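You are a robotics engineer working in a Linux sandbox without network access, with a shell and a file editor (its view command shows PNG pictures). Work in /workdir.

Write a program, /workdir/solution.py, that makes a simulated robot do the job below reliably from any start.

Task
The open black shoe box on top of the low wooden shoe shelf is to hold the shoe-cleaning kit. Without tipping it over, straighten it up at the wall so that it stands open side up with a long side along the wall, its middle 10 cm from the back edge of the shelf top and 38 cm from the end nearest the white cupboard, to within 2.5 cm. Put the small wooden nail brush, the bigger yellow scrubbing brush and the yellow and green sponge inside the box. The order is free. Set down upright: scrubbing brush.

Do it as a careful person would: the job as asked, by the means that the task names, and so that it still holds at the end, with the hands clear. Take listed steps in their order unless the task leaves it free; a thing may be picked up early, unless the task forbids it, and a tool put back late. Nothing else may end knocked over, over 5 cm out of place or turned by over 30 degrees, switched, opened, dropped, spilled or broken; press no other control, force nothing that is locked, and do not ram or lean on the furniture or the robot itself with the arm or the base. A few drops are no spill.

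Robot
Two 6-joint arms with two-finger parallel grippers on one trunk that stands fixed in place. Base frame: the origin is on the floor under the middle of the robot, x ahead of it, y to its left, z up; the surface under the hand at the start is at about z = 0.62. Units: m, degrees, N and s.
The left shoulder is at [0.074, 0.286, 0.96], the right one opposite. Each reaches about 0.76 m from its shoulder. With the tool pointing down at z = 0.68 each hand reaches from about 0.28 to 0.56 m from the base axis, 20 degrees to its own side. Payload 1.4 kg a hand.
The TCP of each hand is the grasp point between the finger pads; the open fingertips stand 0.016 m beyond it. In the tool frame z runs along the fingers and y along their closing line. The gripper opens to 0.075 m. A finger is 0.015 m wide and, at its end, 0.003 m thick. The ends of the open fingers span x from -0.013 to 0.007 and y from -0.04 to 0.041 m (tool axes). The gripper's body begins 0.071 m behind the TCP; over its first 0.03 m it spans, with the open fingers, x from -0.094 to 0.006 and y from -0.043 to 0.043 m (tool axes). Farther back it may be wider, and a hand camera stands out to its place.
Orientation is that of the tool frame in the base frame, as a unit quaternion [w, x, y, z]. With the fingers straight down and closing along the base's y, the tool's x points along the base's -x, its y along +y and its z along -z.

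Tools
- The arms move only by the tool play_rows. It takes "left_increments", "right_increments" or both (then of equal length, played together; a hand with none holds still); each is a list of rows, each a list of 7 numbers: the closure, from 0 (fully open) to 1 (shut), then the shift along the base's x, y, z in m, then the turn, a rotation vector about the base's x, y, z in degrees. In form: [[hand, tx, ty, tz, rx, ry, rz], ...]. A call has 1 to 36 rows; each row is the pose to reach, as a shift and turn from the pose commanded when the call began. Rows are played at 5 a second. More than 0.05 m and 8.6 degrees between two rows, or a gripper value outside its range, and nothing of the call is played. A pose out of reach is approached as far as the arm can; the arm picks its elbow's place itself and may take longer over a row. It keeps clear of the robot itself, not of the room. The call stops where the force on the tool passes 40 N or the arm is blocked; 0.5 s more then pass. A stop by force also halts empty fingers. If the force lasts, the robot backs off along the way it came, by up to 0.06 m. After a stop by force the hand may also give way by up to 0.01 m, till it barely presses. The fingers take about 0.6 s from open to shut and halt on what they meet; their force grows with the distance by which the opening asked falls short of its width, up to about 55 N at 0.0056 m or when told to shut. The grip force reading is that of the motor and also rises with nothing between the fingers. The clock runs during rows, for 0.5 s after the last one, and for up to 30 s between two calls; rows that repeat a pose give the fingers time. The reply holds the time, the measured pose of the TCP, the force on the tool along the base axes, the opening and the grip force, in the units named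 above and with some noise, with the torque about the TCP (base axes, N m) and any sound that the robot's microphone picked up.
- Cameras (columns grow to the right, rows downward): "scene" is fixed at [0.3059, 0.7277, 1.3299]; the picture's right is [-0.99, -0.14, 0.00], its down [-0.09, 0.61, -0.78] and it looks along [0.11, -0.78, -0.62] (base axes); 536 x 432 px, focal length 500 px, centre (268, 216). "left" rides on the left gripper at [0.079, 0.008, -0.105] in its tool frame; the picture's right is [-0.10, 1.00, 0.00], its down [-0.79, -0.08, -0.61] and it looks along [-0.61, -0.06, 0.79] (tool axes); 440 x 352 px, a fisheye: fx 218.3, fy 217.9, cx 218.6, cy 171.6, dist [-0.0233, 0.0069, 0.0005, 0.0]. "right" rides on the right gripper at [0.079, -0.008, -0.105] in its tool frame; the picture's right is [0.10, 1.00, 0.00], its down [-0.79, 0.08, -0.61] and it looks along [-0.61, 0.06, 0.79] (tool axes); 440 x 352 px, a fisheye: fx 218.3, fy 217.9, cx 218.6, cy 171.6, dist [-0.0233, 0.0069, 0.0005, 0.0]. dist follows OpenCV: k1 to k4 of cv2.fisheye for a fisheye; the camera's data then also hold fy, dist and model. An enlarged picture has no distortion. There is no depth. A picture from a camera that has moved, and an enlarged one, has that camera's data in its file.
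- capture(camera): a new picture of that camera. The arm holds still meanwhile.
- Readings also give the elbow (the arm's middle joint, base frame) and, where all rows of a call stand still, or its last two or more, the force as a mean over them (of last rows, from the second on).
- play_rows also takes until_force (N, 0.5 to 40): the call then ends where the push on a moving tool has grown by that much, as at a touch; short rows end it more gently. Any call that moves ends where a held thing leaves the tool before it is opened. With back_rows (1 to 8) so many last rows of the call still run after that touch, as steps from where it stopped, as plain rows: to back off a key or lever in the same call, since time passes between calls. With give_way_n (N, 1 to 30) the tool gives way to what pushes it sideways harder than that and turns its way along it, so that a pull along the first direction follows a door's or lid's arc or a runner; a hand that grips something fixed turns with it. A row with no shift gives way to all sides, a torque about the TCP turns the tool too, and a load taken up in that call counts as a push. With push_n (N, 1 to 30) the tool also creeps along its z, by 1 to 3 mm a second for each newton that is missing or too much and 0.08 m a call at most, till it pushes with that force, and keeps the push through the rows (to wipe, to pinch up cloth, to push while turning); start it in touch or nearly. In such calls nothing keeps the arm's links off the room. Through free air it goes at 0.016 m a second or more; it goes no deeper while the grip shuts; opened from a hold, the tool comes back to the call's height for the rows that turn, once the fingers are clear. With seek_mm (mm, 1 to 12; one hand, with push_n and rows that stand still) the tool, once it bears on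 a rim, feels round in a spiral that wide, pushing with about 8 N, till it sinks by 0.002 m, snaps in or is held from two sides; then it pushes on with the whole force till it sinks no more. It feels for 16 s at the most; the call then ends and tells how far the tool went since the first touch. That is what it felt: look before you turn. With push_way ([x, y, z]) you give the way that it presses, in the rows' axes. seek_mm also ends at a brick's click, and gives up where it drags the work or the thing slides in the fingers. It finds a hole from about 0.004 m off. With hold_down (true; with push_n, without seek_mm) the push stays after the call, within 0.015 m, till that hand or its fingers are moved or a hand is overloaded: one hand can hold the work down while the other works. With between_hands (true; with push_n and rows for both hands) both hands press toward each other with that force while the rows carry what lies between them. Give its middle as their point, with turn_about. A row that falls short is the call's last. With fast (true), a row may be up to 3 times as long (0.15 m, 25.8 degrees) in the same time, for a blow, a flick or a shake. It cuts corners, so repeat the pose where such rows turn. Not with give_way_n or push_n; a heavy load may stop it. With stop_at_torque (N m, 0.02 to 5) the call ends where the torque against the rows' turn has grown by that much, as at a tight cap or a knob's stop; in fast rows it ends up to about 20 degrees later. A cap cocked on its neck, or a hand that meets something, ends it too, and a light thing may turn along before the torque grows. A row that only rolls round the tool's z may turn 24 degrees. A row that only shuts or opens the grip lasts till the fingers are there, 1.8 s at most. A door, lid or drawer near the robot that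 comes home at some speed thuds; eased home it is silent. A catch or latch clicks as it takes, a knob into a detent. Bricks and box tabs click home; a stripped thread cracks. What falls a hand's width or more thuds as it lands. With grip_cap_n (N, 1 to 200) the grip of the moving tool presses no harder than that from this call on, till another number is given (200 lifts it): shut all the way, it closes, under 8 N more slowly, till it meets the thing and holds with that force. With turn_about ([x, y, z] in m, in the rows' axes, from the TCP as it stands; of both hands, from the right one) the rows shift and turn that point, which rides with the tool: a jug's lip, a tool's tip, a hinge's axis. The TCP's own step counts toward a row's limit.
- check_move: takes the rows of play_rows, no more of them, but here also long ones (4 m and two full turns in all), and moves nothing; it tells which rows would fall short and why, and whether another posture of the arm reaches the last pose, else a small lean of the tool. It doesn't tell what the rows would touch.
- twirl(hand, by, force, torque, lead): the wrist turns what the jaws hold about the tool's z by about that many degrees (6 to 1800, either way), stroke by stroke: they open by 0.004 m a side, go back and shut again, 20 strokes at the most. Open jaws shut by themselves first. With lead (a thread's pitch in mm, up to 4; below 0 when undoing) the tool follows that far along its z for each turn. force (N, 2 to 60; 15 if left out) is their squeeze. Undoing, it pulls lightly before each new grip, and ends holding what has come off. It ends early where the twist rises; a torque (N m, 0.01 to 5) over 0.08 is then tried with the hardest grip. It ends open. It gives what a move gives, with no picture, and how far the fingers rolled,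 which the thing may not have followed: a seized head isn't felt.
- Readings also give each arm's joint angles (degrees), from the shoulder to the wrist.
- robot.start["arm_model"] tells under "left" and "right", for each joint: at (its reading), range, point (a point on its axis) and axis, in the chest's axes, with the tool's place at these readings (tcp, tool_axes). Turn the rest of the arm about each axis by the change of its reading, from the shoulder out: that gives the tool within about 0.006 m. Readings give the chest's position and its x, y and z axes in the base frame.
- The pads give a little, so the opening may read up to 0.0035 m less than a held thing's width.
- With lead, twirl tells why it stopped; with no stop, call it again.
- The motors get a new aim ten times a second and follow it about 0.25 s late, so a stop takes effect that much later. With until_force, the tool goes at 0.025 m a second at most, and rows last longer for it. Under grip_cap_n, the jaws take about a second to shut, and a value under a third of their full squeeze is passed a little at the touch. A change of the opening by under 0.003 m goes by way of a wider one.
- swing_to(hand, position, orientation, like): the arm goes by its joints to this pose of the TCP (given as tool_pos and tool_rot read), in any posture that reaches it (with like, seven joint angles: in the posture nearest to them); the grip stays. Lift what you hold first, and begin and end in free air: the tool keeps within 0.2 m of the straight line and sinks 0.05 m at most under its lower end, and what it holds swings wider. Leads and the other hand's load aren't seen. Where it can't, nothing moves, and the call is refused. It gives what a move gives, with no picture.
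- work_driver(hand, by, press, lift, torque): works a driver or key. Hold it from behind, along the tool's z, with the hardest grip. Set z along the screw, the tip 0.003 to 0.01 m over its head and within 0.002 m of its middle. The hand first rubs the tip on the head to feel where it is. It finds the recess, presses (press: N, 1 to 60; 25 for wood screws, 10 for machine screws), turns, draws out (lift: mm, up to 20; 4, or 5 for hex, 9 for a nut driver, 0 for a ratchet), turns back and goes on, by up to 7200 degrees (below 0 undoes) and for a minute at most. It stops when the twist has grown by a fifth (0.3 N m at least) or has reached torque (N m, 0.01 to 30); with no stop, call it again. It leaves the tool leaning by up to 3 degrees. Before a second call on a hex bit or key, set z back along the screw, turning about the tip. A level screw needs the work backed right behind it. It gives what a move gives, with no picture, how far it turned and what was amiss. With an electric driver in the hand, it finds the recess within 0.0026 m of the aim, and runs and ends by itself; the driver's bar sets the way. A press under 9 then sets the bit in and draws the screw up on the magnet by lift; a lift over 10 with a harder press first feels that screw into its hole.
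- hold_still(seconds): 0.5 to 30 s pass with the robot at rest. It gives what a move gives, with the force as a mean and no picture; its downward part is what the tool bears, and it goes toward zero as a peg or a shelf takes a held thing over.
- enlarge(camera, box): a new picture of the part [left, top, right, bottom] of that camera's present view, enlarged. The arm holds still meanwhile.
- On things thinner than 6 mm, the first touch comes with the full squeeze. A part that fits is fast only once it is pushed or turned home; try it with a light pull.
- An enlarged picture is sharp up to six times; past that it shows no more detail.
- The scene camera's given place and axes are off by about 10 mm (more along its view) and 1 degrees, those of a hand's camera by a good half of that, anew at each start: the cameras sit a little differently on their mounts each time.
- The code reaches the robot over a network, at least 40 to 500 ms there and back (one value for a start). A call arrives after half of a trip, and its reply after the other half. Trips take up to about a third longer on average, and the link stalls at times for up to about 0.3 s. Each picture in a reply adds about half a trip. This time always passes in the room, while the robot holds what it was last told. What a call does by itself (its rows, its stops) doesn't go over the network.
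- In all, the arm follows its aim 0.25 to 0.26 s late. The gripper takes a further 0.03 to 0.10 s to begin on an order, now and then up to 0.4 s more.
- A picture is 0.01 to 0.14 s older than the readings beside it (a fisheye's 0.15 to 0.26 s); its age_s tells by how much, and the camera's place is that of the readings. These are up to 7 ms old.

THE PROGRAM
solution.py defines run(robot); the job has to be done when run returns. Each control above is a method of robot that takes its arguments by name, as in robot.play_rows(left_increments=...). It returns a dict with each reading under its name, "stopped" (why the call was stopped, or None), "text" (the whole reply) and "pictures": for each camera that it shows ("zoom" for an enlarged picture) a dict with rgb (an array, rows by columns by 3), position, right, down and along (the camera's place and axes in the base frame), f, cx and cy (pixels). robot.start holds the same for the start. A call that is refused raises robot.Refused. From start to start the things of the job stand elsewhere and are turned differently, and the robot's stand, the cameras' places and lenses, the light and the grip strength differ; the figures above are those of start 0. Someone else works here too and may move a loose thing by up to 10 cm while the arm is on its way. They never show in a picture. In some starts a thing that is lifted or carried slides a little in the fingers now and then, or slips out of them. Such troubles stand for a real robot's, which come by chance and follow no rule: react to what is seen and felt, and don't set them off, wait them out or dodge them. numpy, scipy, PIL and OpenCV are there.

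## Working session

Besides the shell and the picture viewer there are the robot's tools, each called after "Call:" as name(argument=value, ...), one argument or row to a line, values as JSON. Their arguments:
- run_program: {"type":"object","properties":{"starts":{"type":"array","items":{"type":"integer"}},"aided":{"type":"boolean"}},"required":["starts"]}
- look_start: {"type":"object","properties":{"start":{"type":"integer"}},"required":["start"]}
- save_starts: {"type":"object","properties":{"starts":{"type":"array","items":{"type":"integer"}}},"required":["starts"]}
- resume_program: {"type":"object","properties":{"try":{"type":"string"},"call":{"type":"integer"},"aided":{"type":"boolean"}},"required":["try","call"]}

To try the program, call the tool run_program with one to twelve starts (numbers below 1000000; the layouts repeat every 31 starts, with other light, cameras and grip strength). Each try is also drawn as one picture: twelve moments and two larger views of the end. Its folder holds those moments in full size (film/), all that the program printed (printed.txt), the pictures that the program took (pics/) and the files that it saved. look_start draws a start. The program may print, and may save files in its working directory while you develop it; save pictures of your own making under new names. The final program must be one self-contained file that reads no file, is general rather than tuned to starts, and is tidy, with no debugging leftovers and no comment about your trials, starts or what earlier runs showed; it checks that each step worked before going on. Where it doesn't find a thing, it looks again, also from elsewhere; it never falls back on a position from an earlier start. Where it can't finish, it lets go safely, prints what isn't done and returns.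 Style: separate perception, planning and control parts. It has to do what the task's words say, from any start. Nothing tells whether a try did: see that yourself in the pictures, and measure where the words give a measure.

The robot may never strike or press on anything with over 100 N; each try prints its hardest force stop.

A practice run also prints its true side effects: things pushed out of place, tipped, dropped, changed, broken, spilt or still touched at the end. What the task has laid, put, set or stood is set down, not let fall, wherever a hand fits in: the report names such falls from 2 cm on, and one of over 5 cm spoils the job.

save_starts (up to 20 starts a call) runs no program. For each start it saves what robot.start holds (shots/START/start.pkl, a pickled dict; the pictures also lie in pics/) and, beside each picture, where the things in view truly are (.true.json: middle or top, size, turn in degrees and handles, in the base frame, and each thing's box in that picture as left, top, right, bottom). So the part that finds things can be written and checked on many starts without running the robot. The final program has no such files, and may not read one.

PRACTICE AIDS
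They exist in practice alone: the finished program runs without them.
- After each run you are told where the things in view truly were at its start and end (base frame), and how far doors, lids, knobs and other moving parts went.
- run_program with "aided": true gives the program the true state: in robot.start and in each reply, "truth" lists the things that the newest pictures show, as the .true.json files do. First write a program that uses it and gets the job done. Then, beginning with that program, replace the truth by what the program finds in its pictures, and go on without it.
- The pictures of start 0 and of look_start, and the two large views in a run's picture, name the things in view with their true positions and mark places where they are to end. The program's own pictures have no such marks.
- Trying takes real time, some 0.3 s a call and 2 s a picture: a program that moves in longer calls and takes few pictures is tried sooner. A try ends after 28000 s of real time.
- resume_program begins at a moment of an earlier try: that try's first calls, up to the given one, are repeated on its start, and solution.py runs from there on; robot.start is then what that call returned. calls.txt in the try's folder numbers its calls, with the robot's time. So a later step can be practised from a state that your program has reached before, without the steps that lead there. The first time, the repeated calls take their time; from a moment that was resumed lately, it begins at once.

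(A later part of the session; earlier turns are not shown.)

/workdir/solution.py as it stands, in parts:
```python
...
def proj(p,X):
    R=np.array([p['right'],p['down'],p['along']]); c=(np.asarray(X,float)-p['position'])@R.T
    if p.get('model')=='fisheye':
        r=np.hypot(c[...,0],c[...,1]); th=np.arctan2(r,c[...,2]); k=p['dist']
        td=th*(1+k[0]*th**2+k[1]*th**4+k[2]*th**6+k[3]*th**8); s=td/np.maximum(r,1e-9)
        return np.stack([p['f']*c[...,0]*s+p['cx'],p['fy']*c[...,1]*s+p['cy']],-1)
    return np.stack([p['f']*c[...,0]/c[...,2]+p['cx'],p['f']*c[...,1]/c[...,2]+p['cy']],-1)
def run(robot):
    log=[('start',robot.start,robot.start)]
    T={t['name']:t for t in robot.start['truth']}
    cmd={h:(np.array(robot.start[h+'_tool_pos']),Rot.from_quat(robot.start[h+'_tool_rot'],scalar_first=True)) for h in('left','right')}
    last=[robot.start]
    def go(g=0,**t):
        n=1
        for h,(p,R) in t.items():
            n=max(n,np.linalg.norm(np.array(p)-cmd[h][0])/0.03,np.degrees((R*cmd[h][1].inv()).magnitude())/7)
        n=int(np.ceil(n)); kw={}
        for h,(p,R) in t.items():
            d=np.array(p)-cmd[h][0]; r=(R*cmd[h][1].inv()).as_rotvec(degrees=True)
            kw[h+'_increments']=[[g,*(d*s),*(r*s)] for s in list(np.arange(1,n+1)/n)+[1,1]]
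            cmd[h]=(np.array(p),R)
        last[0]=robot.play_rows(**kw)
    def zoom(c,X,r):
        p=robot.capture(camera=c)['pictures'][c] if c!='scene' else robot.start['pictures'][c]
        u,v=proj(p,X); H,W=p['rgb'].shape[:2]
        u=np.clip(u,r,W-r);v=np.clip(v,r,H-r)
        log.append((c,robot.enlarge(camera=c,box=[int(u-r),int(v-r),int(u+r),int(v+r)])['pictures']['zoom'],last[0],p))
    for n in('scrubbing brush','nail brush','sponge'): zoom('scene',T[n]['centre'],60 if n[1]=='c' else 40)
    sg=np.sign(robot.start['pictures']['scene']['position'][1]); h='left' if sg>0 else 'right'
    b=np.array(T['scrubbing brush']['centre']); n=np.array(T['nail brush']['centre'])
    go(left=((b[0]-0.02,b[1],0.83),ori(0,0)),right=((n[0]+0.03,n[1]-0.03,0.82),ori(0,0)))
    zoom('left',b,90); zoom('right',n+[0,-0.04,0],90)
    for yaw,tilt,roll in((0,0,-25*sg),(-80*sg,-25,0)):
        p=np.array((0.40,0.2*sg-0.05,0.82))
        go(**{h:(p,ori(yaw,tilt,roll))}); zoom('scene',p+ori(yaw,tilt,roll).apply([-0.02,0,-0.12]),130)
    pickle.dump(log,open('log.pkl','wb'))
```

```bash
cd /workdir/dev && cat > p0_head.py <<'E'
"""Pack the shoe-cleaning kit into the shoe box and square the box up at the wall.

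Perception  fits the edges of shelf and box in the hand cameras' pictures, which also tells
            where each hand truly is, and finds the things by their coloured outlines.
Planning    samples grips, places and box slides, and keeps those in reach with most room.
Control     plays the moves, corrects them by the readings and checks every step.

Lengths are in metres and angles in degrees; poses are 4 x 4 matrices in the base frame.
"""
from dataclasses import dataclass, field, replace

import cv2
import numpy as np
from scipy.ndimage import map_coordinates
from scipy.spatial.transform import Rotation

# ======================================================================================
# Geometry and the model of the scene
# ======================================================================================

SIDES = {"left": 1, "right": -1}

SHELF_Z = 0.62
SHELF_SIZE = (0.32, 0.75)           # depth, length
SHELF_PLINTH = 0.06
BOX_SIZE = (0.191, 0.311)           # across and along the wall, when it stands straight
BOX_CARD = 0.004
RIM_Z = SHELF_Z + 0.116
GOAL_FROM_BACK, GOAL_FROM_END = 0.10, 0.38
FULL_OPENING = 0.075


def pose(position=(0, 0, 0), rotation=np.eye(3)):
    """One pose or a stack of them."""
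    position, rotation = np.asarray(position, float), np.asarray(rotation, float)
    result = np.zeros(np.broadcast_shapes(position.shape[:-1], rotation.shape[:-2]) + (4, 4))
    result[..., :3, :3], result[..., :3, 3], result[..., 3, 3] = rotation, position, 1
    return result


def turn(axis, degrees):
    """Rotation matrices about the axis 'x', 'y' or 'z'."""
    vectors = np.multiply.outer(np.radians(degrees), np.eye(3)["xyz".index(axis)])
    return Rotation.from_rotvec(vectors.reshape(-1, 3)).as_matrix().reshape(vectors.shape + (3,))


def standing(x, y, yaw, z=SHELF_Z):
    """Poses of something that stands level."""
    return pose(np.stack(np.broadcast_arrays(x, y, z), -1), turn("z", yaw))


def shifted(frame, shift, rotation_vector=(0, 0, 0)):
    """The frame moved along the base's axes and turned about its own origin."""
    rotation = Rotation.from_rotvec(rotation_vector, degrees=True).as_matrix()
    return pose(frame[..., :3, 3] + shift, rotation @ frame[..., :3, :3])


def difference(start, end):
    """Shift and rotation vector, six numbers, that take one pose to another."""
    rotation = Rotation.from_matrix(end[:3, :3] @ start[:3, :3].T)
    return np.r_[end[:3, 3] - start[:3, 3], rotation.as_rotvec(degrees=True)]


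def transform(frame, points):
    return np.asarray(points) @ np.swapaxes(frame[..., :3, :3], -1, -2) + frame[..., None, :3, 3]


def yaw_of(frame):
    return np.degrees(np.arctan2(frame[..., 1, 0], frame[..., 0, 0]))


def wrapped(degrees, period=360):
    return (degrees + period / 2) % period - period / 2


def unit(vectors):
    return vectors / np.maximum(np.linalg.norm(vectors, axis=-1, keepdims=True), 1e-12)


def grid(*axes):
    """Every combination of the values, as one flat array for each axis."""
    return [values.ravel() for values in np.meshgrid(*axes, indexing="ij")]


@dataclass
class Block:
    """A cuboid between two corners in its frame."""
    frame: np.ndarray
    low: tuple
    high: tuple

    @classmethod
    def centred(cls, frame, size, bottom, top):
        return cls(frame, (-size[0] / 2, -size[1] / 2, bottom), (size[0] / 2, size[1] / 2, top))

    def local(self, points):
        return (points - self.frame[:3, 3]) @ self.frame[:3, :3]

    def distance(self, points):
        """Distance of points from the block, below zero inside it."""
        local = self.local(points)
        beyond = np.maximum(self.low - local, local - self.high)
        return np.linalg.norm(np.maximum(beyond, 0), axis=-1) + np.minimum(beyond.max(-1), 0)

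    def entry(self, eye, points):
        """Where the sight lines to points enter the block: 1 at the point, inf if they miss."""
        origin = self.local(eye)
        way = self.local(points) - origin + 1e-12
        first, second = (self.low - origin) / way, (self.high - origin) / way
        near, far = np.minimum(first, second).max(-1), np.maximum(first, second).min(-1)
        return np.where((near < far) & (far > 0), near, np.inf)


def shelf_block(shelf):
    return Block.centred(shelf, SHELF_SIZE, SHELF_PLINTH - SHELF_Z, 0)


def box_block(box):
    return Block.centred(box, BOX_SIZE, 0, RIM_Z - SHELF_Z)


def ring(length, width, radius, z, middle=0.0):
    """Points round a level rectangle with rounded corners."""
    angle = np.radians(np.arange(7.5, 360, 15))
    way = np.c_[np.cos(angle), np.sin(angle)]
    flat = np.sign(way) * (np.array([length, width]) / 2 - radius) + radius * way
    return np.c_[flat + (middle, 0), np.full(len(angle), z)]


@dataclass(eq=False)
class Shape:
    """A thing in one way of resting; its x runs along its length, its z up from its foot."""
    name: str
    colour: str
    outline: np.ndarray             # points on the part that has this colour
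    parts: list                     # corners of the cuboids that it fills
    grip: tuple = (0, 0, 0)         # where the TCP takes it
    width: float = 0.0              # between the fingers there
    squeeze: float = 0.0            # N
    upright: bool = True

    @property
    def height(self):
        return max(high[2] for _, high in self.parts)


SPONGE = Shape(
    "sponge", "green",
    np.vstack([ring(0.095, 0.065, 0.008, z) for z in (0.025, 0.032)]),
    [((-0.048, -0.033, 0), (0.048, 0.033, 0.032))],
    grip=(0, 0, 0.023), width=0.065, squeeze=12)
NAIL_BRUSH = Shape(
    "nail brush", "beech",
    np.vstack([ring(0.095, 0.036, 0.012, 0.018), ring(0.095, 0.036, 0.012, 0.029),
               ring(0.087, 0.028, 0.009, 0.034)]),
    [((-0.0475, -0.018, 0), (0.0475, 0.018, 0.034))],
    grip=(0, 0, 0.025), width=0.036, squeeze=40)
SCRUBBER = Shape(
    "scrubbing brush", "yellow",
    np.vstack([ring(*part, z, middle) for z in (0.024, 0.036) for part, middle in (
                  ((0.04, 0.055, 0.012), -0.0615), ((0.10, 0.063, 0.03), 0.012),
                  ((0.02, 0.02, 0.01), 0.0715))]
              + [ring(length, width, 0.009, z, -0.007) for length, width, z in (
                  (0.136, 0.03, 0.06), (0.126, 0.031, 0.073), (0.11, 0.027, 0.081),
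                  (0.09, 0.018, 0.084))]),
    [((-0.0815, -0.031, 0), (0.055, 0.031, 0.038)), ((0.055, -0.014, 0), (0.0815, 0.014, 0.038)),
     ((-0.074, -0.015, 0.038), (0.06, 0.015, 0.084))],
    grip=(-0.005, 0, 0.072), width=0.03, squeeze=50)
TIN = Shape(
    "polish tin", "green",
    np.vstack([ring(0.076, 0.076, 0.038, z) for z in (0.014, 0.023)]),
    [((-0.039, -0.022, 0), (0.039, 0.022, 0.023)), ((-0.022, -0.039, 0), (0.022, 0.039, 0.023))])

SHAPES = [SCRUBBER, SPONGE, TIN, NAIL_BRUSH]
KIT = [SPONGE.name, NAIL_BRUSH.name, SCRUBBER.name]


@dataclass
class Thing:
    shape: Shape
    frame: np.ndarray
    score: float = 1.0              # share of its outline that was seen

    @property
    def position(self):
        return self.frame[:3, 3]

    def blocks(self):
        return [Block(self.frame, low, high) for low, high in self.shape.parts]


@dataclass
class Scene:
    shelf: np.ndarray               # the middle of its top
    box: np.ndarray = None          # the middle of its foot
    things: dict = field(default_factory=dict)

    def goal(self):
        """The box's place: the wall lies ahead of the robot, the cupboard to its left."""
        return self.shelf @ pose((SHELF_SIZE[0] / 2 - GOAL_FROM_BACK,
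                                  SHELF_SIZE[1] / 2 - GOAL_FROM_END, 0))

    def in_box(self, points):
        local = box_block(self.box).local(points)
        return (np.abs(local[..., :2]) < np.array(BOX_SIZE) / 2).all(-1)


E
cat > p1_perception.py <<'E'
# ======================================================================================
# Perception
# ======================================================================================

class NotSeen(Exception):
    """The pictures do not show what was looked for."""


def sample(layer, pixels):
    return map_coordinates(layer, [pixels[..., 1], pixels[..., 0]], order=1)


def ramp(values, zero, one):
    return np.clip((values - zero) / (one - zero), 0, 1)


def grown(mask, pixels):
    disc = cv2.getStructuringElement(cv2.MORPH_ELLIPSE, (2 * pixels + 1,) * 2)
    return cv2.dilate(mask.astype(np.uint8), disc) > 0


class HandCamera:
    """A hand's fisheye, calibrated on a picture of its open fingers before the bare wall."""

    FINGERTIPS = np.array([[0.0065, -0.039, 0.0155], [0.0065, 0.039, 0.0155]])

    def __init__(self, picture, tool):
        self.focal = np.array([picture["f"], picture["fy"]])
        self.centre = np.array([picture["cx"], picture["cy"]])
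        self.distortion = np.r_[np.asarray(picture["dist"])[::-1], 1]
        axes = np.column_stack([picture["right"], picture["down"], picture["along"]])
        given = pose(picture["position"], Rotation.from_matrix(axes).as_matrix())
        self.mount = np.linalg.inv(tool) @ given

        rgb = cv2.GaussianBlur(picture["rgb"].astype(np.float32), (0, 0), 0.7)
        column, row = self.project(self.mount, self.FINGERTIPS).mean(0).astype(int)
        self.white = np.median(rgb[row - 20:row + 60, column - 25:column + 25], axis=(0, 1))
        light = (rgb / self.white).mean(2)
        self._fit_mount(light)
        self.clear = self._clear_pixels(light)

    def project(self, frame, points):
        local = (points - frame[:3, 3]) @ frame[:3, :3]
        angle = np.arctan2(np.hypot(local[..., 0], local[..., 1]), local[..., 2])
        radius = angle * np.polyval(self.distortion, angle ** 2)
        return self.centre + self.focal * unit(local[..., :2]) * radius[..., None]

    @staticmethod
    def _find_tip(light, expected, zoom=4):
        """The pixel where the dark finger near the expected pixel ends."""
        corner = expected.astype(int) - (35, 35)
        patch = light[corner[1]:corner[1] + 75, corner[0]:corner[0] + 70]
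        patch = cv2.resize(patch, None, fx=zoom, fy=zoom, interpolation=cv2.INTER_CUBIC)
        wall = cv2.morphologyEx(patch, cv2.MORPH_CLOSE, np.ones((1, 60 * zoom + 1), np.uint8))
        count, labels, stats, _ = cv2.connectedComponentsWithStats(
            (patch < 0.68 * wall).astype(np.uint8))
        if count < 2:
            raise NotSeen("the fingertips")
        rows, columns = np.nonzero(labels == 1 + stats[1:, cv2.CC_STAT_AREA].argmax())
        if rows.min() == 0:
            raise NotSeen("the fingertips")
        tip = np.array([columns[rows < rows.min() + 2 * zoom].mean(), rows.min()])
        return corner + (tip + 0.5) / zoom - 0.5

    def _fit_mount(self, light):
        """Move the camera on its mount until the fingertips show where they are seen."""
        given = self.mount
        seen = [self._find_tip(light, pixel) for pixel in self.project(given, self.FINGERTIPS)]

        def misfit(change):
            mount = shifted(given, change[:3], change[3:])
            return (self.project(mount, self.FINGERTIPS) - seen).ravel()

        change = np.zeros(6)
        for _ in range(4):
            change = improve(misfit, change, np.zeros(6), [0.005] * 3 + [0.5] * 3, noise=0.5)
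        self.mount = shifted(given, change[:3], change[3:])

    def _clear_pixels(self, light):
        """Pixels that show the room, and neither the gripper nor the lens's dark rim."""
        rows, columns = np.indices(light.shape)
        top = self.project(self.mount, self.FINGERTIPS)[:, 1].min() - 3
        in_lens = np.hypot(columns - self.centre[0], rows - self.centre[1]) < self.focal[0]
        gripper = np.maximum.accumulate((light < 0.55) & (rows > top) & in_lens, axis=0)
        return in_lens & ~grown(gripper, 4)


def improve(misfit, values, prior, spread, noise, outlier=np.inf):
    """One robust Gauss-Newton step on pixel misfits, with a Gaussian prior on the values."""
    spread = np.asarray(spread, float)
    now = misfit(values)
    nudges = 0.01 * np.diag(spread)
    slopes = np.column_stack([misfit(values + nudge) - now for nudge in nudges]) / 0.01
    step = np.zeros(len(values))
    for _ in range(8):
        weights = 1 / (1 + ((now + slopes @ step) / outlier) ** 2) / noise ** 2
        step = -np.linalg.solve((slopes.T * weights) @ slopes + np.eye(len(values)),
                                (slopes.T * weights) @ now + (values - prior) / spread)
    return values + step * spread


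class View:
    """One picture as colour layers, with the error of the tool's reading when it was taken."""

    def __init__(self, camera, rgb, reading, error):
        self.camera, self.reading, self.error = camera, reading, np.array(error, float)
        self.clear = camera.clear.copy()
        smooth = cv2.GaussianBlur(rgb.astype(np.float32), (0, 0), 0.8) / camera.white
        red, green, blue = np.moveaxis(smooth, 2, 0)
        self.orange = red - blue
        self.warmth = self.orange / (red + blue + 0.15)     # high on wood and bare cardboard
        redness = (red - green) / (red + green + 0.15)
        greenness = ramp(green - red + 0.5 * (green - blue), -0.02, 0.14) * (redness < 0)
        yellowness = ramp(self.warmth - 2 * np.abs(redness), 0.04, 0.22)
        self.coloured = (greenness > 0.6) | (yellowness > 0.55)
        wooden = (self.warmth > 0.1) & ~grown(self.coloured, 1)
        self.layers = {
            "green": ramp(redness, 0.04, -0.18),
            "yellow": yellowness,
            "beech": 2.5 * np.log(np.where(wooden, np.maximum(self.orange, 0.04), 0.04)),
        }
        self.likely = {
            "green": redness < -0.1,
            "yellow": yellowness > 0.5,
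            "beech": wooden & (self.warmth + redness > 0.26),
        }

    def frame(self, error=None):
        error = self.error if error is None else error
        return shifted(self.reading, error[:3], error[3:]) @ self.camera.mount

    @property
    def eye(self):
        return self.frame()[:3, 3]

    def project(self, points, error=None):
        return self.camera.project(self.frame(error), points)

    def covered_by(self, points):
        """Mask of the pixels within the hull of the points."""
        mask = np.zeros(self.clear.shape, np.uint8)
        pixels = np.clip(self.project(points), -1000, 1000).astype(np.int32)
        return cv2.fillConvexPoly(mask, cv2.convexHull(pixels), 1) > 0


def find_steps(layer, usable, pixels, inward, reach):
    """Along each inward direction, the nearby place where the layer rises most, and that rise."""
    offsets = np.arange(-reach - 2, reach + 2.1, 0.5)
    line = pixels[:, None] + offsets[:, None] * inward[:, None]
    values, free = sample(layer, line), sample(usable.astype(np.float32), line) > 0.99
    rise = (values[:, 6:-2] - values[:, 2:-6]) * (free[:, 8:] & free[:, :-8])
    offsets, rows = offsets[4:-4], np.arange(len(pixels))
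    best = 1 + (rise * np.exp(-0.5 * (offsets / reach) ** 2))[:, 1:-1].argmax(1)
    before, peak, after = (rise[rows, best + k] for k in (-1, 0, 1))
    fine = 0.25 * (before - after) / np.minimum(before - 2 * peak + after, -1e-6)
    return pixels + (offsets[best] + np.clip(fine, -1, 1))[:, None] * inward, peak


# ---------------------------------------------------------------- the shelf and the box

def block_edges(block, eye, hollow, count):
    """Points on a block's twelve edges, each point's way to the warm side, and which edges show.

    The shelf shows as one warm silhouette; the hollow box as black outer walls round a
    warm inside. The block's frame may be a stack of poses.
    """
    (x0, y0, z0), (x1, y1, z1) = block.low, block.high
    corners = np.array([[x1, y0], [x1, y1], [x0, y1], [x0, y0]])
    top, foot = (np.c_[corners, np.full(4, z)] for z in (z1, z0))
    starts = np.vstack([top, foot, top])
    ends = np.vstack([np.roll(top, -1, 0), np.roll(foot, -1, 0), foot])
    share = (np.arange(count)[:, None] + 0.5) / count
    points = starts[:, None] + share * (ends - starts)[:, None]

    local = transform(np.linalg.inv(block.frame), [eye])
    x, y = local[..., 0], local[..., 1]
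    facing = np.concatenate([x - x1, y - y1, x0 - x, y0 - y], -1)
    beside = np.roll(facing, 1, -1)
    at_outline = (facing > 0) != (beside > 0)
    if hollow:
        shown = [np.abs(facing) > 0.02, facing > 0.02,
                 at_outline & (np.maximum(facing, beside) > 0.05)]
    else:
        shown = [facing <= 0, facing > 0, at_outline]
    across = unit(np.cross(starts - local, ends - local))
    middles = np.c_[np.zeros((12, 2)), np.repeat([z1, z0, z1], 4)]
    inward = np.sign((across * (middles - local)).sum(-1, keepdims=True))
    warm = across * inward * (np.repeat([1, -1, -1], 4)[:, None] if hollow else 1)
    warm = np.repeat(warm @ np.swapaxes(block.frame[..., :3, :3], -1, -2), count, -2)
    return (transform(block.frame, points.reshape(-1, 3)), warm,
            np.repeat(np.concatenate(shown, -1), count, -1))


def edge_contrast(view, block, hollow):
    """For each of the block's poses, how well its edges part warm from cold in the picture."""
    points, warm, shown = block_edges(block, view.eye, hollow, 8)
    aside = 0.02 * np.linalg.norm(points - view.eye, axis=-1, keepdims=True) * warm
    layer = np.where(view.clear & ~view.coloured, ramp(view.warmth, 0.05, 0.14), np.nan)
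    steps = sample(layer, view.project(points + aside)) - sample(layer, view.project(points - aside))
    size = np.subtract(block.high, block.low)
    lengths = np.repeat([size[1], size[0]] * 4 + [size[2] / 3] * 4, 8)
    return (np.nan_to_num(steps) * shown * lengths).sum(-1)


def search_block(views, make_block, hollow, frames):
    """Of many poses of the shelf or the box, the one that suits the pictures best."""
    scores = [sum(edge_contrast(view, make_block(part), hollow) for view in views)
              for part in np.array_split(frames, 1 + len(frames) // 1000)]
    return frames[np.concatenate(scores).argmax()]


@dataclass
class EdgeMatches:
    """Points on a block's edges that a picture should show, and where it shows them."""
    edge: np.ndarray
    points: np.ndarray              # in the block's frame
    inward: np.ndarray
    pixels: np.ndarray
    found: np.ndarray

    def misfit(self, view, frame, error=None):
        expected = view.project(transform(frame, self.points), error)
        return ((expected - self.pixels) * self.inward).sum(1)


def match_edges(view, scene, hollow, reach, count=40):
    """Look for the box's (hollow) or the shelf's edges within reach pixels of their place."""
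    eye, shelf = view.eye, shelf_block(scene.shelf)
    block = box_block(scene.box) if hollow else shelf
    points, warm, shown = block_edges(block, eye, hollow, count)
    edge = np.repeat(np.arange(12), count)
    if hollow:
        open_behind = ((shelf.entry(eye, points - 0.008 * warm) == np.inf)
                       | (block.entry(eye, points - 0.002 * warm) < np.inf))
        wood_beside = shelf.entry(eye, points + 0.008 * warm) < np.inf
        shown &= np.where(edge < 4, open_behind, wood_beside)
    elif scene.box is not None:
        for side in (-0.006, 0.006):
            shown &= box_block(scene.box).entry(eye, points + side * warm) > 1

    usable = view.clear & ~grown(view.coloured, 3)
    pixels = view.project(points)
    travelled = np.r_[0, np.cumsum(np.linalg.norm(np.diff(pixels, axis=0), axis=1))]
    shown &= np.diff(travelled // 4, prepend=-1) > 0
    shown &= sample((~grown(~usable, 3)).astype(np.float32), pixels) > 0.99
    points, pixels, edge = points[shown], pixels[shown], edge[shown]
    inward = unit(view.project(points + 0.001 * warm[shown]) - pixels)
    layer = view.orange if reach < 7 else 2 * view.warmth
    pixels, rise = find_steps(layer, usable, pixels, inward, reach)
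    inside, outside = (sample(view.warmth, pixels + side * inward) for side in (3, -3))
    found = (rise > 0.02) & (inside > 0.1) & (outside < 0.13) & (inside - outside > 0.05)
    return EdgeMatches(edge, block.local(points), inward, pixels, found)


def align(views, scene, reaches, hand_spread, shelf_spread, box_spread):
    """Fit the views' errors and the poses of shelf and box to the edges in the pictures.

    Each spread, a length and an angle, says how far those may be from where they are believed.
    """
    believed = [scene.shelf] if scene.box is None else [scene.shelf, scene.box]
    prior = np.concatenate([np.zeros(6)] + [view.error for view in views])
    spread = np.concatenate([np.repeat(shelf_spread, (2, 1)), np.repeat(box_spread, (2, 1))]
                            + [np.repeat(hand_spread, 3)] * len(views))

    def unpack(values):
        frames = [shifted(frame, (x, y, 0), (0, 0, yaw))
                  for frame, (x, y, yaw) in zip(believed, values[:6].reshape(2, 3))]
        return frames, values[6:].reshape(-1, 6)

    def misfit(values):
        frames, errors = unpack(values)
        return np.concatenate([match.misfit(view, frame, error)[match.found]
                               for view, error, pair in zip(views, errors, matches)
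                               for frame, match in zip(frames, pair)])

    values = prior
    for reach in reaches:
        matches = [[match_edges(view, scene, hollow, reach) for hollow in range(len(believed))]
                   for view in views]
        values = improve(misfit, values, prior, spread, noise=reach / 2, outlier=reach / 4)
        frames, errors = unpack(values)
        scene.shelf, scene.box = (frames + [None])[:2]
        for view, error in zip(views, errors):
            view.error = error


def edge_agreement(views, scene, hollow):
    """Shares of the expected edge points that the pictures bear out: overall, and on the worst edge."""
    edges = []
    for view in views:
        match = match_edges(view, scene, hollow, 3)
        good = match.found & (np.abs(match.misfit(view, scene.box if hollow else scene.shelf)) < 2)
        edges += [good[match.edge == edge] for edge in range(12)]
    every = np.concatenate(edges)
    return (every.sum() / max(len(every), 20),
            min((good.mean() for good in edges if len(good) >= 6), default=0))


FIXED = (1e-5, 1e-3)
WIDE_SEARCH, NARROW_SEARCH = (24, 16, 10, 6, 4, 3), (8, 5, 3, 3)


def locate_shelf(views):
    """A first scene, from pictures whose poses may be several degrees off."""
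    x, y, yaw = grid(np.arange(0.3, 0.68, 0.012), np.arange(-0.3, 0.3, 0.012), (-6, -3, 0, 3, 6))
    found = []
    for view in views:
        alone = Scene(search_block([view], shelf_block, False, standing(x, y, yaw)))
        align([view], alone, WIDE_SEARCH, (0.004, 3), (0.05, 3), FIXED)
        found.append(alone.shelf)
    eyes = np.array([shelf_block(shelf).local(view.eye) for view, shelf in zip(views, found)])
    middle = np.mean([view.eye for view in views] - eyes, axis=0)
    scene = Scene(standing(middle[0], middle[1], 0))
    for view, shelf in zip(views, found):
        tool = shifted(view.reading, view.error[:3], view.error[3:])
        view.error = difference(view.reading, scene.shelf @ np.linalg.inv(shelf) @ tool)
    locate_box(views, scene)
    for view in views:
        view.error[:3] = 0
    align(views, scene, WIDE_SEARCH, (0.004, 3), (0.05, 0.5), (0.05, 5))
    if min(edge_agreement([view], scene, False)[0] for view in views) < 0.5:
        raise NotSeen("the shelf")
    return scene


def locate_box(views, scene):
    """Search the whole shelf top for the box."""
    x, y, yaw = grid(np.arange(-0.15, 0.085, 0.013), np.arange(-0.26, 0.26, 0.013),
                     np.arange(-90, 90, 7.5))
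    scene.box = search_block(views, box_block, True, scene.shelf @ standing(x, y, yaw, 0))
    align(views, scene, (12,) + NARROW_SEARCH, (0.003, 1.5), FIXED, (0.03, 6))
    if edge_agreement(views, scene, True)[0] < 0.6:
        raise NotSeen("the box")


def track(views, scene):
    """Refit the views and the box near where they are believed. False if the box is not there."""
    align(views, scene, (12, 8), (0.003, 1.5), FIXED, (0.002, 0.5))
    align(views, scene, NARROW_SEARCH, (0.002, 1.0), FIXED, (0.01, 3))
    overall, worst = edge_agreement(views, scene, True)
    return overall > 0.7 and worst > 0.2


# ---------------------------------------------------------------- the things

def hull_samples(flat, count):
    """Even samples round the hull of 2D points: weights of those points, and inward normals."""
    order = cv2.convexHull(flat.astype(np.float32), returnPoints=False).ravel()
    following = np.roll(order, -1)
    sides = flat[following] - flat[order]
    lengths = np.linalg.norm(sides, axis=1)
    along = (np.arange(count) + 0.5) / count * lengths.sum()
    side = np.searchsorted(np.cumsum(lengths), along)
    rest = (np.cumsum(lengths)[side] - along) / lengths[side]
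    weights = np.zeros((count, len(flat)))
    weights[np.arange(count), order[side]] = rest
    weights[np.arange(count), following[side]] = 1 - rest
    normals = unit(sides[side] @ [[0, 1], [-1, 0]])
    inward = np.sign(((flat.mean(0) - weights @ flat) * normals).sum(1, keepdims=True))
    return weights, normals * inward


def rough_places(view, scene, shape, visible, count=3, cell=0.003, pad=40):
    """The likeliest poses of a shape, by the contrast round its outline in a view from above."""
    xs = scene.shelf[0, 3] + np.arange(-0.19 - pad * cell, 0.19 + pad * cell, cell)
    ys = scene.shelf[1, 3] + np.arange(-0.40 - pad * cell, 0.40 + pad * cell, cell)
    level = SHELF_Z + shape.outline[:, 2].min() + 0.008
    pixels = view.project(np.stack(grid(xs, ys, level), -1).reshape(len(xs), len(ys), 3))
    seen = sample(visible.astype(np.float32), pixels) > 0.99
    layer = np.where(seen, sample(view.layers[shape.colour], pixels), np.nan).astype(np.float32)
    likely = sample((view.likely[shape.colour] & visible).astype(np.float32), pixels)

    def at(image, offset):
        i, j = pad + np.round(offset / cell).astype(int)
        return image[i:i + len(xs) - 2 * pad, j:j + len(ys) - 2 * pad]

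    weights, inward = hull_samples(shape.outline[:, :2] / cell, 28)
    rim = weights @ shape.outline[:, :2]
    yaws = np.arange(0, 180, 10)
    scores = []
    for spin in turn("z", yaws)[:, :2, :2]:
        score = 0
        for point, way in zip(rim @ spin.T, inward @ spin.T):
            step = at(layer, point + 0.005 * way) - at(layer, point - 0.006 * way)
            score += np.nan_to_num(np.clip(step, -0.6, 0.6)) + 0.4 * at(likely, 0.6 * point)
        scores.append(score / len(rim))
    best, best_yaw = np.max(scores, 0), yaws[np.argmax(scores, 0)]
    places = []
    while len(places) < count and best.max() > 0.3:
        i, j = np.unravel_index(best.argmax(), best.shape)
        places.append((xs[i + pad], ys[j + pad], best_yaw[i, j]))
        cv2.circle(best, (int(j), int(i)), int(0.03 / cell), 0, -1)
    return places


def fit_thing(view, scene, shape, visible, place):
    """Fit a shape's outline to the picture, starting from a place (x, y, yaw)."""
    floor = SHELF_Z + BOX_CARD * scene.in_box(np.r_[place[:2], SHELF_Z])
    layer = view.layers[shape.colour]

    def outline(values):
        return view.project(transform(standing(*values, floor), shape.outline))

    def misfit(values):
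        return ((weights @ outline(values) - pixels) * inward).sum(1)[found]

    place = np.array(place, float)
    for reach in (10, 8, 6, 4, 3, 3):
        weights, inward = hull_samples(outline(place), 60)
        pixels, rise = find_steps(layer, visible, weights @ outline(place), inward, reach)
        found = rise > 0.12
        place = improve(misfit, place, place, (0.01, 0.01, 10), noise=2, outlier=reach / 3)
    rim = weights @ outline(place)
    inner = np.vstack([rim.mean(0) + share * (rim - rim.mean(0)) for share in (0.3, 0.75)])
    shown = sample(visible.astype(np.float32), inner)
    filled = shown @ sample(view.likely[shape.colour].astype(np.float32), inner) / (1 + shown.sum())
    agreed = np.sum(np.abs(misfit(place)) < 2) / len(rim)
    return Thing(shape, standing(*place, floor), agreed * ramp(filled, 0.2, 0.7))


def find_things(view, scene, names, least_score=0.45):
    """Those of the named things that the picture shows, on the shelf or in the box."""
    visible = view.clear & ~box_wall_mask(view, scene)
    colours = {shape.colour for shape in SHAPES if shape.name in names}
    fits = [fit_thing(view, scene, shape, visible, (x, y, yaw + flip))
            for shape in SHAPES if shape.colour in colours
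            for x, y, yaw in rough_places(view, scene, shape, visible)
            for flip in ((0, 180) if shape.name == SCRUBBER.name else (0,))]
    things = {}
    for thing in sorted(fits, key=lambda fit: -fit.score):
        apart = all(block.distance(thing.position) > 0.008
                    for other in things.values() for block in other.blocks())
        if thing.score >= least_score and apart:
            things.setdefault(thing.shape.name, thing)
    return things


def box_wall_mask(view, scene):
    """Pixels that show the outside of the box."""
    block = box_block(scene.box)
    points, _, shown = block_edges(block, view.eye, True, 20)
    pixels = np.clip(view.project(points), -1000, 1000).reshape(12, 20, 2).round().astype(np.int32)
    mask = np.zeros(view.clear.shape, np.uint8)
    for wall in np.flatnonzero(shown.reshape(12, 20)[4:8, 0]):
        cv2.fillPoly(mask, [np.vstack([pixels[wall], pixels[4 + wall, ::-1]])], 1)
    return grown(mask, 1)


E
cat > collect.py <<'E'
import numpy as np, pickle
from scipy.spatial.transform import Rotation as Rot
DOWN=Rot.from_quat([0,0,1,0],scalar_first=True)
def ori(yaw,tilt=0,roll=0):
    return Rot.from_euler('z',yaw,degrees=True)*Rot.from_euler('x',roll,degrees=True)*Rot.from_euler('y',-tilt,degrees=True)*DOWN
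def run(robot):
    log=[]
    T={t['name']:t for t in robot.start['truth']}
    cmd={h:(np.array(robot.start[h+'_tool_pos']),Rot.from_quat(robot.start[h+'_tool_rot'],scalar_first=True)) for h in('left','right')}
    def go(tag,g=0,**t):
        n=1
        for h,(p,R) in t.items():
            n=max(n,np.linalg.norm(np.array(p)-cmd[h][0])/0.03,np.degrees((R*cmd[h][1].inv()).magnitude())/7)
        n=int(np.ceil(n)); kw={}
        for h,(p,R) in t.items():
            d=np.array(p)-cmd[h][0]; r=(R*cmd[h][1].inv()).as_rotvec(degrees=True)
            kw[h+'_increments']=[[g,*(d*s),*(r*s)] for s in list(np.arange(1,n+1)/n)+[1,1]]
            cmd[h]=(np.array(p),R)
        o=robot.play_rows(**kw)
        if tag: log.append((tag,o,{h:robot.capture(camera=h) for h in t}))
    go('cal',left=((0.38,0.27,0.98),ori(0,35)),right=((0.38,-0.3,0.98),ori(0,35)))
    go('half',0.6,**cmd)
    go('survey',left=((0.35,0.2,0.96),ori(0,0)),right=((0.35,-0.28,0.96),ori(0,0)))
    b=T['scrubbing brush']; n=T['nail brush']; s=T['sponge']
    w=lambda a:np.clip((a+90)%180-90,-60,60)
    tl=lambda t: 20 if t['centre'][0]>0.46 else 5
    go('near',left=((*b['centre'][:2],0.80),ori(w(b['yaw']),tl(b))),right=((*n['centre'][:2],0.78),ori(w(n['yaw']),tl(n))))
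    go(None,right=((*s['centre'][:2],0.78),ori(0,tl(s))))
    go('near2',left=((*b['centre'][:2],0.755),ori(w(b['yaw']),tl(b))),right=((*s['centre'][:2],0.71),ori(0,tl(s))))
    pickle.dump(log,open('log.pkl','wb'))
E
cp collect.py ../solution.py
```

```text
(no output)
```

Call:
run_program(
  starts=[0,1,2,5,6,7,9,10,12,13,14,19],
  aided=true,
)

```text
start 0: the program ran to its end; ended at 16 s after 16 calls; force stops 0; side effects: none; picture: runs/004_start0/film.png
truly, at the start (base frame, m): shoe box middle [0.413, -0.026, 0.678], turned 105.0 degrees; shoe shelf top top [0.475, -0.05, 0.62], turned -90.0 degrees; nail brush middle [0.36, -0.266, 0.637], turned -22.0 degrees; shoe box top [0.413, -0.026, 0.624], turned 105.0 degrees; scrubbing brush middle [0.448, 0.248, 0.662], turned 144.0 degrees; sponge middle [0.415, -0.375, 0.636]
truly, at the end (base frame, m): shoe box middle [0.413, -0.026, 0.678], turned 105.0 degrees; shoe shelf top top [0.475, -0.05, 0.62], turned -90.0 degrees; nail brush middle [0.36, -0.266, 0.637], turned -22.0 degrees; shoe box top [0.413, -0.026, 0.624], turned 105.0 degrees; scrubbing brush middle [0.448, 0.248, 0.662], turned 144.0 degrees; sponge middle [0.415, -0.375, 0.636]; neutral polish lid middle [0.538, -0.37, 0.639], turned 0.0 degrees; neutral shoe polish tin middle [0.538, -0.37, 0.63], turned 0.0 degrees; pedal bin lid middle [0.444, -0.62, 0.363], turned to -0.0 degrees (shut 0.0, open 94.0)
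truly, parts that move: pedal bin lid turns from 0 (shut) to 94 (open) degrees: -0 at the start, -0 to -0 on the way, -0 at the end

start 1: the program ran to its end; ended at 17 s after 16 calls; force stops 0; side effects: none; picture: runs/004_start1/film.png
truly, at the start (base frame, m): shoe box middle [0.462, 0.088, 0.678], turned 105.0 degrees; shoe shelf top top [0.475, 0.0, 0.62], turned -90.0 degrees; nail brush middle [0.379, -0.161, 0.637], turned 177.0 degrees; shoe box top [0.462, 0.088, 0.624], turned 105.0 degrees; scrubbing brush middle [0.417, 0.31, 0.662], turned 0.0 degrees; sponge middle [0.412, -0.28, 0.636]; neutral polish lid middle [0.55, -0.32, 0.639], turned 0.0 degrees; neutral shoe polish tin middle [0.55, -0.32, 0.63], turned 0.0 degrees
truly, at the end (base frame, m): shoe box middle [0.462, 0.088, 0.678], turned 105.0 degrees; shoe shelf top top [0.475, 0.0, 0.62], turned -90.0 degrees; nail brush middle [0.379, -0.161, 0.637], turned 177.0 degrees; shoe box top [0.462, 0.088, 0.624], turned 105.0 degrees; scrubbing brush middle [0.417, 0.31, 0.662], turned 0.0 degrees; sponge middle [0.412, -0.28, 0.636]; neutral polish lid middle [0.55, -0.32, 0.639], turned 0.0 degrees; neutral shoe polish tin middle [0.55, -0.32, 0.63], turned 0.0 degrees; flat trainer middle [0.469, 0.27, 0.478], turned 178.0 degrees; flat trainer middle [0.469, 0.145, 0.478], turned -177.0 degrees

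start 2: the program ran to its end; ended at 15 s after 16 calls; force stops 0; side effects: none; picture: runs/004_start2/film.png
truly, at the start (base frame, m): shoe box middle [0.36, -0.023, 0.678], turned 105.0 degrees; shoe shelf top top [0.425, -0.05, 0.62], turned -90.0 degrees; nail brush middle [0.365, -0.24, 0.637], turned 0.0 degrees; shoe box top [0.36, -0.023, 0.624], turned 105.0 degrees; scrubbing brush middle [0.516, 0.282, 0.662], turned 10.0 degrees; sponge middle [0.395, -0.336, 0.636]
truly, at the end (base frame, m): shoe box middle [0.36, -0.023, 0.678], turned 105.0 degrees; nail brush middle [0.365, -0.24, 0.637], turned 0.0 degrees; scrubbing brush middle [0.516, 0.282, 0.662], turned 10.0 degrees; sponge middle [0.395, -0.336, 0.636]; neutral polish lid middle [0.545, -0.37, 0.639], turned 0.0 degrees; neutral shoe polish tin middle [0.545, -0.37, 0.63], turned 0.0 degrees

start 5: the program ran to its end; ended at 17 s after 16 calls; force stops 0; side effects: none; picture: runs/004_start5/film.png
truly, at the start (base frame, m): shoe box middle [0.389, -0.022, 0.678], turned 105.0 degrees; shoe shelf top top [0.425, -0.1, 0.62], turned -90.0 degrees; nail brush middle [0.403, -0.265, 0.637], turned 74.0 degrees; shoe box top [0.389, -0.022, 0.624], turned 105.0 degrees; scrubbing brush middle [0.395, 0.236, 0.662], turned 0.0 degrees; sponge middle [0.31, -0.334, 0.636]; neutral polish lid middle [0.52, -0.377, 0.639], turned 0.0 degrees; neutral shoe polish tin middle [0.52, -0.377, 0.63], turned 0.0 degrees
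truly, at the end (base frame, m): shoe box middle [0.389, -0.022, 0.678], turned 105.0 degrees; shoe shelf top top [0.425, -0.1, 0.62], turned -90.0 degrees; nail brush middle [0.403, -0.265, 0.637], turned 74.0 degrees; shoe box top [0.389, -0.022, 0.624], turned 105.0 degrees; scrubbing brush middle [0.395, 0.236, 0.662], turned 0.0 degrees; sponge middle [0.31, -0.334, 0.636]; neutral polish lid middle [0.52, -0.377, 0.639], turned 0.0 degrees; neutral shoe polish tin middle [0.52, -0.377, 0.63], turned 0.0 degrees; flat trainer middle [0.419, 0.17, 0.478], turned 178.0 degrees; flat trainer middle [0.419, 0.045, 0.478], turned -177.0 degrees
truly, parts that move: shoe dryer door turns from 0 (shut) to 110 (open) degrees: 0 at the start, 0 to 0 on the way, 0 at the end

start 6: the program ran to its end; ended at 15 s after 16 calls; force stops 0; side effects: none; picture: runs/004_start6/film.png
truly, at the start (base frame, m): shoe box middle [0.514, 0.067, 0.678], turned 105.0 degrees; shoe shelf top top [0.525, 0.0, 0.62], turned -90.0 degrees; nail brush middle [0.499, -0.175, 0.637], turned 158.0 degrees; shoe box top [0.514, 0.067, 0.624], turned 105.0 degrees; scrubbing brush middle [0.499, 0.325, 0.662], turned 155.0 degrees; sponge middle [0.531, -0.329, 0.636]
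truly, at the end (base frame, m): shoe box middle [0.514, 0.067, 0.678], turned 105.0 degrees; shoe shelf top top [0.525, 0.0, 0.62], turned -90.0 degrees; nail brush middle [0.499, -0.175, 0.637], turned 158.0 degrees; shoe box top [0.514, 0.067, 0.624], turned 105.0 degrees; scrubbing brush middle [0.499, 0.325, 0.662], turned 155.0 degrees; sponge middle [0.531, -0.329, 0.636]; neutral polish lid middle [0.638, -0.32, 0.639], turned 0.0 degrees; neutral shoe polish tin middle [0.638, -0.32, 0.63], turned 0.0 degrees; pedal bin lid middle [0.494, -0.57, 0.363], turned to -0.0 degrees (shut 0.0, open 94.0)
truly, parts that move: pedal bin lid turns from 0 (shut) to 94 (open) degrees: -0 at the start, -0 to -0 on the way, -0 at the end

start 7: the program ran to its end; ended at 20 s after 16 calls; force stops 0; side effects: none; picture: runs/004_start7/film.png
truly, at the start (base frame, m): shoe box middle [0.431, 0.063, 0.678], turned 105.0 degrees; shoe shelf top top [0.475, -0.05, 0.62], turned -90.0 degrees; nail brush middle [0.374, -0.194, 0.637], turned 174.0 degrees; shoe box top [0.431, 0.063, 0.624], turned 105.0 degrees; scrubbing brush middle [0.437, 0.297, 0.662], turned 0.0 degrees; sponge middle [0.388, -0.379, 0.636]
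truly, at the end (base frame, m): shoe box middle [0.431, 0.063, 0.678], turned 105.0 degrees; shoe shelf top top [0.475, -0.05, 0.62], turned -90.0 degrees; nail brush middle [0.374, -0.194, 0.637], turned 174.0 degrees; shoe box top [0.431, 0.063, 0.624], turned 105.0 degrees; scrubbing brush middle [0.437, 0.297, 0.662], turned 0.0 degrees; sponge middle [0.388, -0.379, 0.636]; neutral polish lid middle [0.57, -0.333, 0.639], turned 0.0 degrees; neutral shoe polish tin middle [0.57, -0.333, 0.63], turned 0.0 degrees; pedal bin lid middle [0.444, -0.62, 0.363], turned to -0.0 degrees (shut 0.0, open 94.0)
truly, parts that move: shoe dryer knob turns from 0 (shut) to 90 (open) degrees: 0 at the start, 0 to 0 on the way, 0 at the end; pedal bin lid turns from 0 (shut) to 94 (open) degrees: -0 at the start, -0 to -0 on the way, -0 at the end

start 9: the program ran to its end; ended at 18 s after 16 calls; force stops 0; side effects: none; picture: runs/004_start9/film.png
truly, at the start (base frame, m): shoe box middle [0.481, 0.054, 0.678], turned 105.0 degrees; shoe shelf top top [0.525, 0.0, 0.62], turned -90.0 degrees; nail brush middle [0.552, -0.194, 0.637], turned -58.0 degrees; shoe box top [0.481, 0.054, 0.624], turned 105.0 degrees; scrubbing brush middle [0.551, 0.297, 0.662], turned -17.0 degrees; sponge middle [0.42, -0.321, 0.636]; neutral polish lid middle [0.597, -0.32, 0.639], turned 0.0 degrees; neutral shoe polish tin middle [0.597, -0.32, 0.63], turned 0.0 degrees
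truly, at the end (base frame, m): shoe box middle [0.481, 0.054, 0.678], turned 105.0 degrees; shoe shelf top top [0.525, 0.0, 0.62], turned -90.0 degrees; nail brush middle [0.552, -0.194, 0.637], turned -58.0 degrees; shoe box top [0.481, 0.054, 0.624], turned 105.0 degrees; scrubbing brush middle [0.487, 0.28, 0.662], turned -16.0 degrees; sponge middle [0.42, -0.321, 0.636]; neutral polish lid middle [0.597, -0.32, 0.639], turned 0.0 degrees; neutral shoe polish tin middle [0.597, -0.32, 0.63], turned 0.0 degrees; flat trainer middle [0.519, 0.27, 0.478], turned 178.0 degrees; flat trainer middle [0.519, 0.145, 0.478], turned -177.0 degrees; pedal bin lid middle [0.494, -0.57, 0.363], turned to -0.0 degrees (shut 0.0, open 94.0)
truly, parts that move: pedal bin lid turns from 0 (shut) to 94 (open) degrees: -0 at the start, -0 to -0 on the way, -0 at the end

start 10: the program ran to its end; ended at 13 s after 16 calls; force stops 0; side effects: none; picture: runs/004_start10/film.png
truly, at the start (base frame, m): shoe box middle [0.533, 0.037, 0.678], turned 105.0 degrees; shoe shelf top top [0.525, -0.05, 0.62], turned -90.0 degrees; nail brush middle [0.49, -0.205, 0.637], turned 31.0 degrees; shoe box top [0.533, 0.037, 0.624], turned 105.0 degrees; scrubbing brush middle [0.519, 0.289, 0.662], turned -173.0 degrees; sponge middle [0.512, -0.327, 0.636]
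truly, at the end (base frame, m): shoe box middle [0.533, 0.037, 0.678], turned 105.0 degrees; shoe shelf top top [0.525, -0.05, 0.62], turned -90.0 degrees; nail brush middle [0.49, -0.205, 0.637], turned 31.0 degrees; shoe box top [0.533, 0.037, 0.624], turned 105.0 degrees; scrubbing brush middle [0.519, 0.289, 0.662], turned -173.0 degrees; sponge middle [0.512, -0.327, 0.636]; neutral polish lid middle [0.62, -0.351, 0.639], turned 0.0 degrees; neutral shoe polish tin middle [0.62, -0.351, 0.63], turned 0.0 degrees; flat trainer middle [0.519, 0.095, 0.478], turned -177.0 degrees

start 12: the program ran to its end; ended at 16 s after 16 calls; force stops 0; side effects: none; picture: runs/004_start12/film.png
truly, at the start (base frame, m): shoe box middle [0.497, 0.091, 0.678], turned 105.0 degrees; shoe shelf top top [0.525, 0.0, 0.62], turned -90.0 degrees; nail brush middle [0.402, -0.138, 0.637], turned -4.0 degrees; shoe box top [0.497, 0.091, 0.624], turned 105.0 degrees; scrubbing brush middle [0.446, 0.335, 0.662], turned -15.0 degrees; sponge middle [0.454, -0.328, 0.636]
truly, at the end (base frame, m): shoe box middle [0.497, 0.091, 0.678], turned 105.0 degrees; shoe shelf top top [0.525, 0.0, 0.62], turned -90.0 degrees; nail brush middle [0.402, -0.138, 0.637], turned -4.0 degrees; shoe box top [0.497, 0.091, 0.624], turned 105.0 degrees; scrubbing brush middle [0.446, 0.335, 0.662], turned -15.0 degrees; sponge middle [0.454, -0.328, 0.636]; neutral polish lid middle [0.62, -0.286, 0.639], turned 0.0 degrees; neutral shoe polish tin middle [0.62, -0.286, 0.63], turned 0.0 degrees; flat trainer middle [0.519, 0.27, 0.478], turned 178.0 degrees; flat trainer middle [0.519, 0.145, 0.478], turned -177.0 degrees; pedal bin lid middle [0.494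, -0.57, 0.363], turned to -0.0 degrees (shut 0.0, open 94.0)
truly, parts that move: pedal bin lid turns from 0 (shut) to 94 (open) degrees: -0 at the start, -0 to -0 on the way, -0 at the end

start 13: the program ran to its end; ended at 17 s after 16 calls; force stops 0; side effects: none; picture: runs/004_start13/film.png
truly, at the start (base frame, m): shoe box middle [0.443, 0.08, 0.678], turned 105.0 degrees; shoe shelf top top [0.425, 0.0, 0.62], turned -90.0 degrees; nail brush middle [0.311, -0.159, 0.637], turned -113.0 degrees; shoe box top [0.443, 0.08, 0.624], turned 105.0 degrees; scrubbing brush middle [0.363, 0.34, 0.662], turned -169.0 degrees; sponge middle [0.364, -0.307, 0.636]; neutral polish lid middle [0.52, -0.295, 0.639], turned 0.0 degrees; neutral shoe polish tin middle [0.52, -0.295, 0.63], turned 0.0 degrees
truly, at the end (base frame, m): shoe box middle [0.443, 0.08, 0.678], turned 105.0 degrees; shoe shelf top top [0.425, 0.0, 0.62], turned -90.0 degrees; nail brush middle [0.311, -0.159, 0.637], turned -113.0 degrees; shoe box top [0.443, 0.08, 0.624], turned 105.0 degrees; scrubbing brush middle [0.364, 0.309, 0.662], turned -169.0 degrees; sponge middle [0.364, -0.307, 0.636]; neutral polish lid middle [0.52, -0.295, 0.639], turned 0.0 degrees; neutral shoe polish tin middle [0.52, -0.295, 0.63], turned 0.0 degrees; pedal bin lid middle [0.394, -0.57, 0.363], turned to -0.0 degrees (shut 0.0, open 94.0)
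truly, parts that move: pedal bin lid turns from 0 (shut) to 94 (open) degrees: -0 at the start, -0 to -0 on the way, -0 at the end

start 14: the program ran to its end; ended at 21 s after 16 calls; force stops 0; side effects: none; picture: runs/004_start14/film.png
truly, at the start (base frame, m): shoe box middle [0.543, 0.05, 0.678], turned 105.0 degrees; nail brush middle [0.452, -0.203, 0.637], turned -115.0 degrees; shoe box top [0.543, 0.05, 0.624], turned 105.0 degrees; scrubbing brush middle [0.487, 0.286, 0.662], turned 0.0 degrees; sponge middle [0.462, -0.329, 0.636]
truly, at the end (base frame, m): shoe box middle [0.543, 0.05, 0.678], turned 105.0 degrees; shoe shelf top top [0.525, -0.05, 0.62], turned -90.0 degrees; nail brush middle [0.452, -0.203, 0.637], turned -115.0 degrees; shoe box top [0.543, 0.05, 0.624], turned 105.0 degrees; scrubbing brush middle [0.487, 0.286, 0.662], turned 0.0 degrees; sponge middle [0.462, -0.329, 0.636]; neutral polish lid middle [0.62, -0.344, 0.639], turned 0.0 degrees; neutral shoe polish tin middle [0.62, -0.344, 0.63], turned 0.0 degrees

start 19: the program ran to its end; ended at 15 s after 16 calls; force stops 0; side effects: none; picture: runs/004_start19/film.png
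truly, at the start (base frame, m): shoe box middle [0.502, 0.007, 0.678], turned 105.0 degrees; shoe shelf top top [0.475, -0.05, 0.62], turned -90.0 degrees; nail brush middle [0.404, -0.246, 0.637], turned -51.0 degrees; shoe box top [0.502, 0.007, 0.624], turned 105.0 degrees; scrubbing brush middle [0.498, 0.242, 0.662], turned -174.0 degrees; sponge middle [0.372, -0.39, 0.636]; shoe dryer door middle [0.432, 0.751, 0.985], turned to 0.0 degrees (shut 0.0, open 110.0); shoe dryer knob middle [0.493, 0.736, 0.829], turned to 0.0 degrees (shut 0.0, open 90.0); neutral polish lid middle [0.529, -0.37, 0.639], turned 0.0 degrees; neutral shoe polish tin middle [0.529, -0.37, 0.63], turned 0.0 degrees
truly, at the end (base frame, m): shoe box middle [0.502, 0.007, 0.678], turned 105.0 degrees; shoe shelf top top [0.475, -0.05, 0.62], turned -90.0 degrees; nail brush middle [0.404, -0.246, 0.637], turned -51.0 degrees; shoe box top [0.502, 0.007, 0.624], turned 105.0 degrees; scrubbing brush middle [0.498, 0.242, 0.662], turned -174.0 degrees; sponge middle [0.372, -0.39, 0.636]; neutral polish lid middle [0.529, -0.37, 0.639], turned 0.0 degrees; neutral shoe polish tin middle [0.529, -0.37, 0.63], turned 0.0 degrees; flat trainer middle [0.469, 0.22, 0.478], turned 178.0 degrees; flat trainer middle [0.469, 0.095, 0.478], turned -177.0 degrees; pedal bin lid middle [0.444, -0.62, 0.363], turned to -0.0 degrees (shut 0.0, open 94.0)
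truly, parts that move: shoe dryer door turns from 0 (shut) to 110 (open) degrees: 0 at the start, 0 to 0 on the way, 0 at the end; shoe dryer knob turns from 0 (shut) to 90 (open) degrees: 0 at the start, 0 to 0 on the way, 0 at the end; pedal bin lid turns from 0 (shut) to 94 (open) degrees: -0 at the start, -0 to -0 on the way, -0 at the end
```

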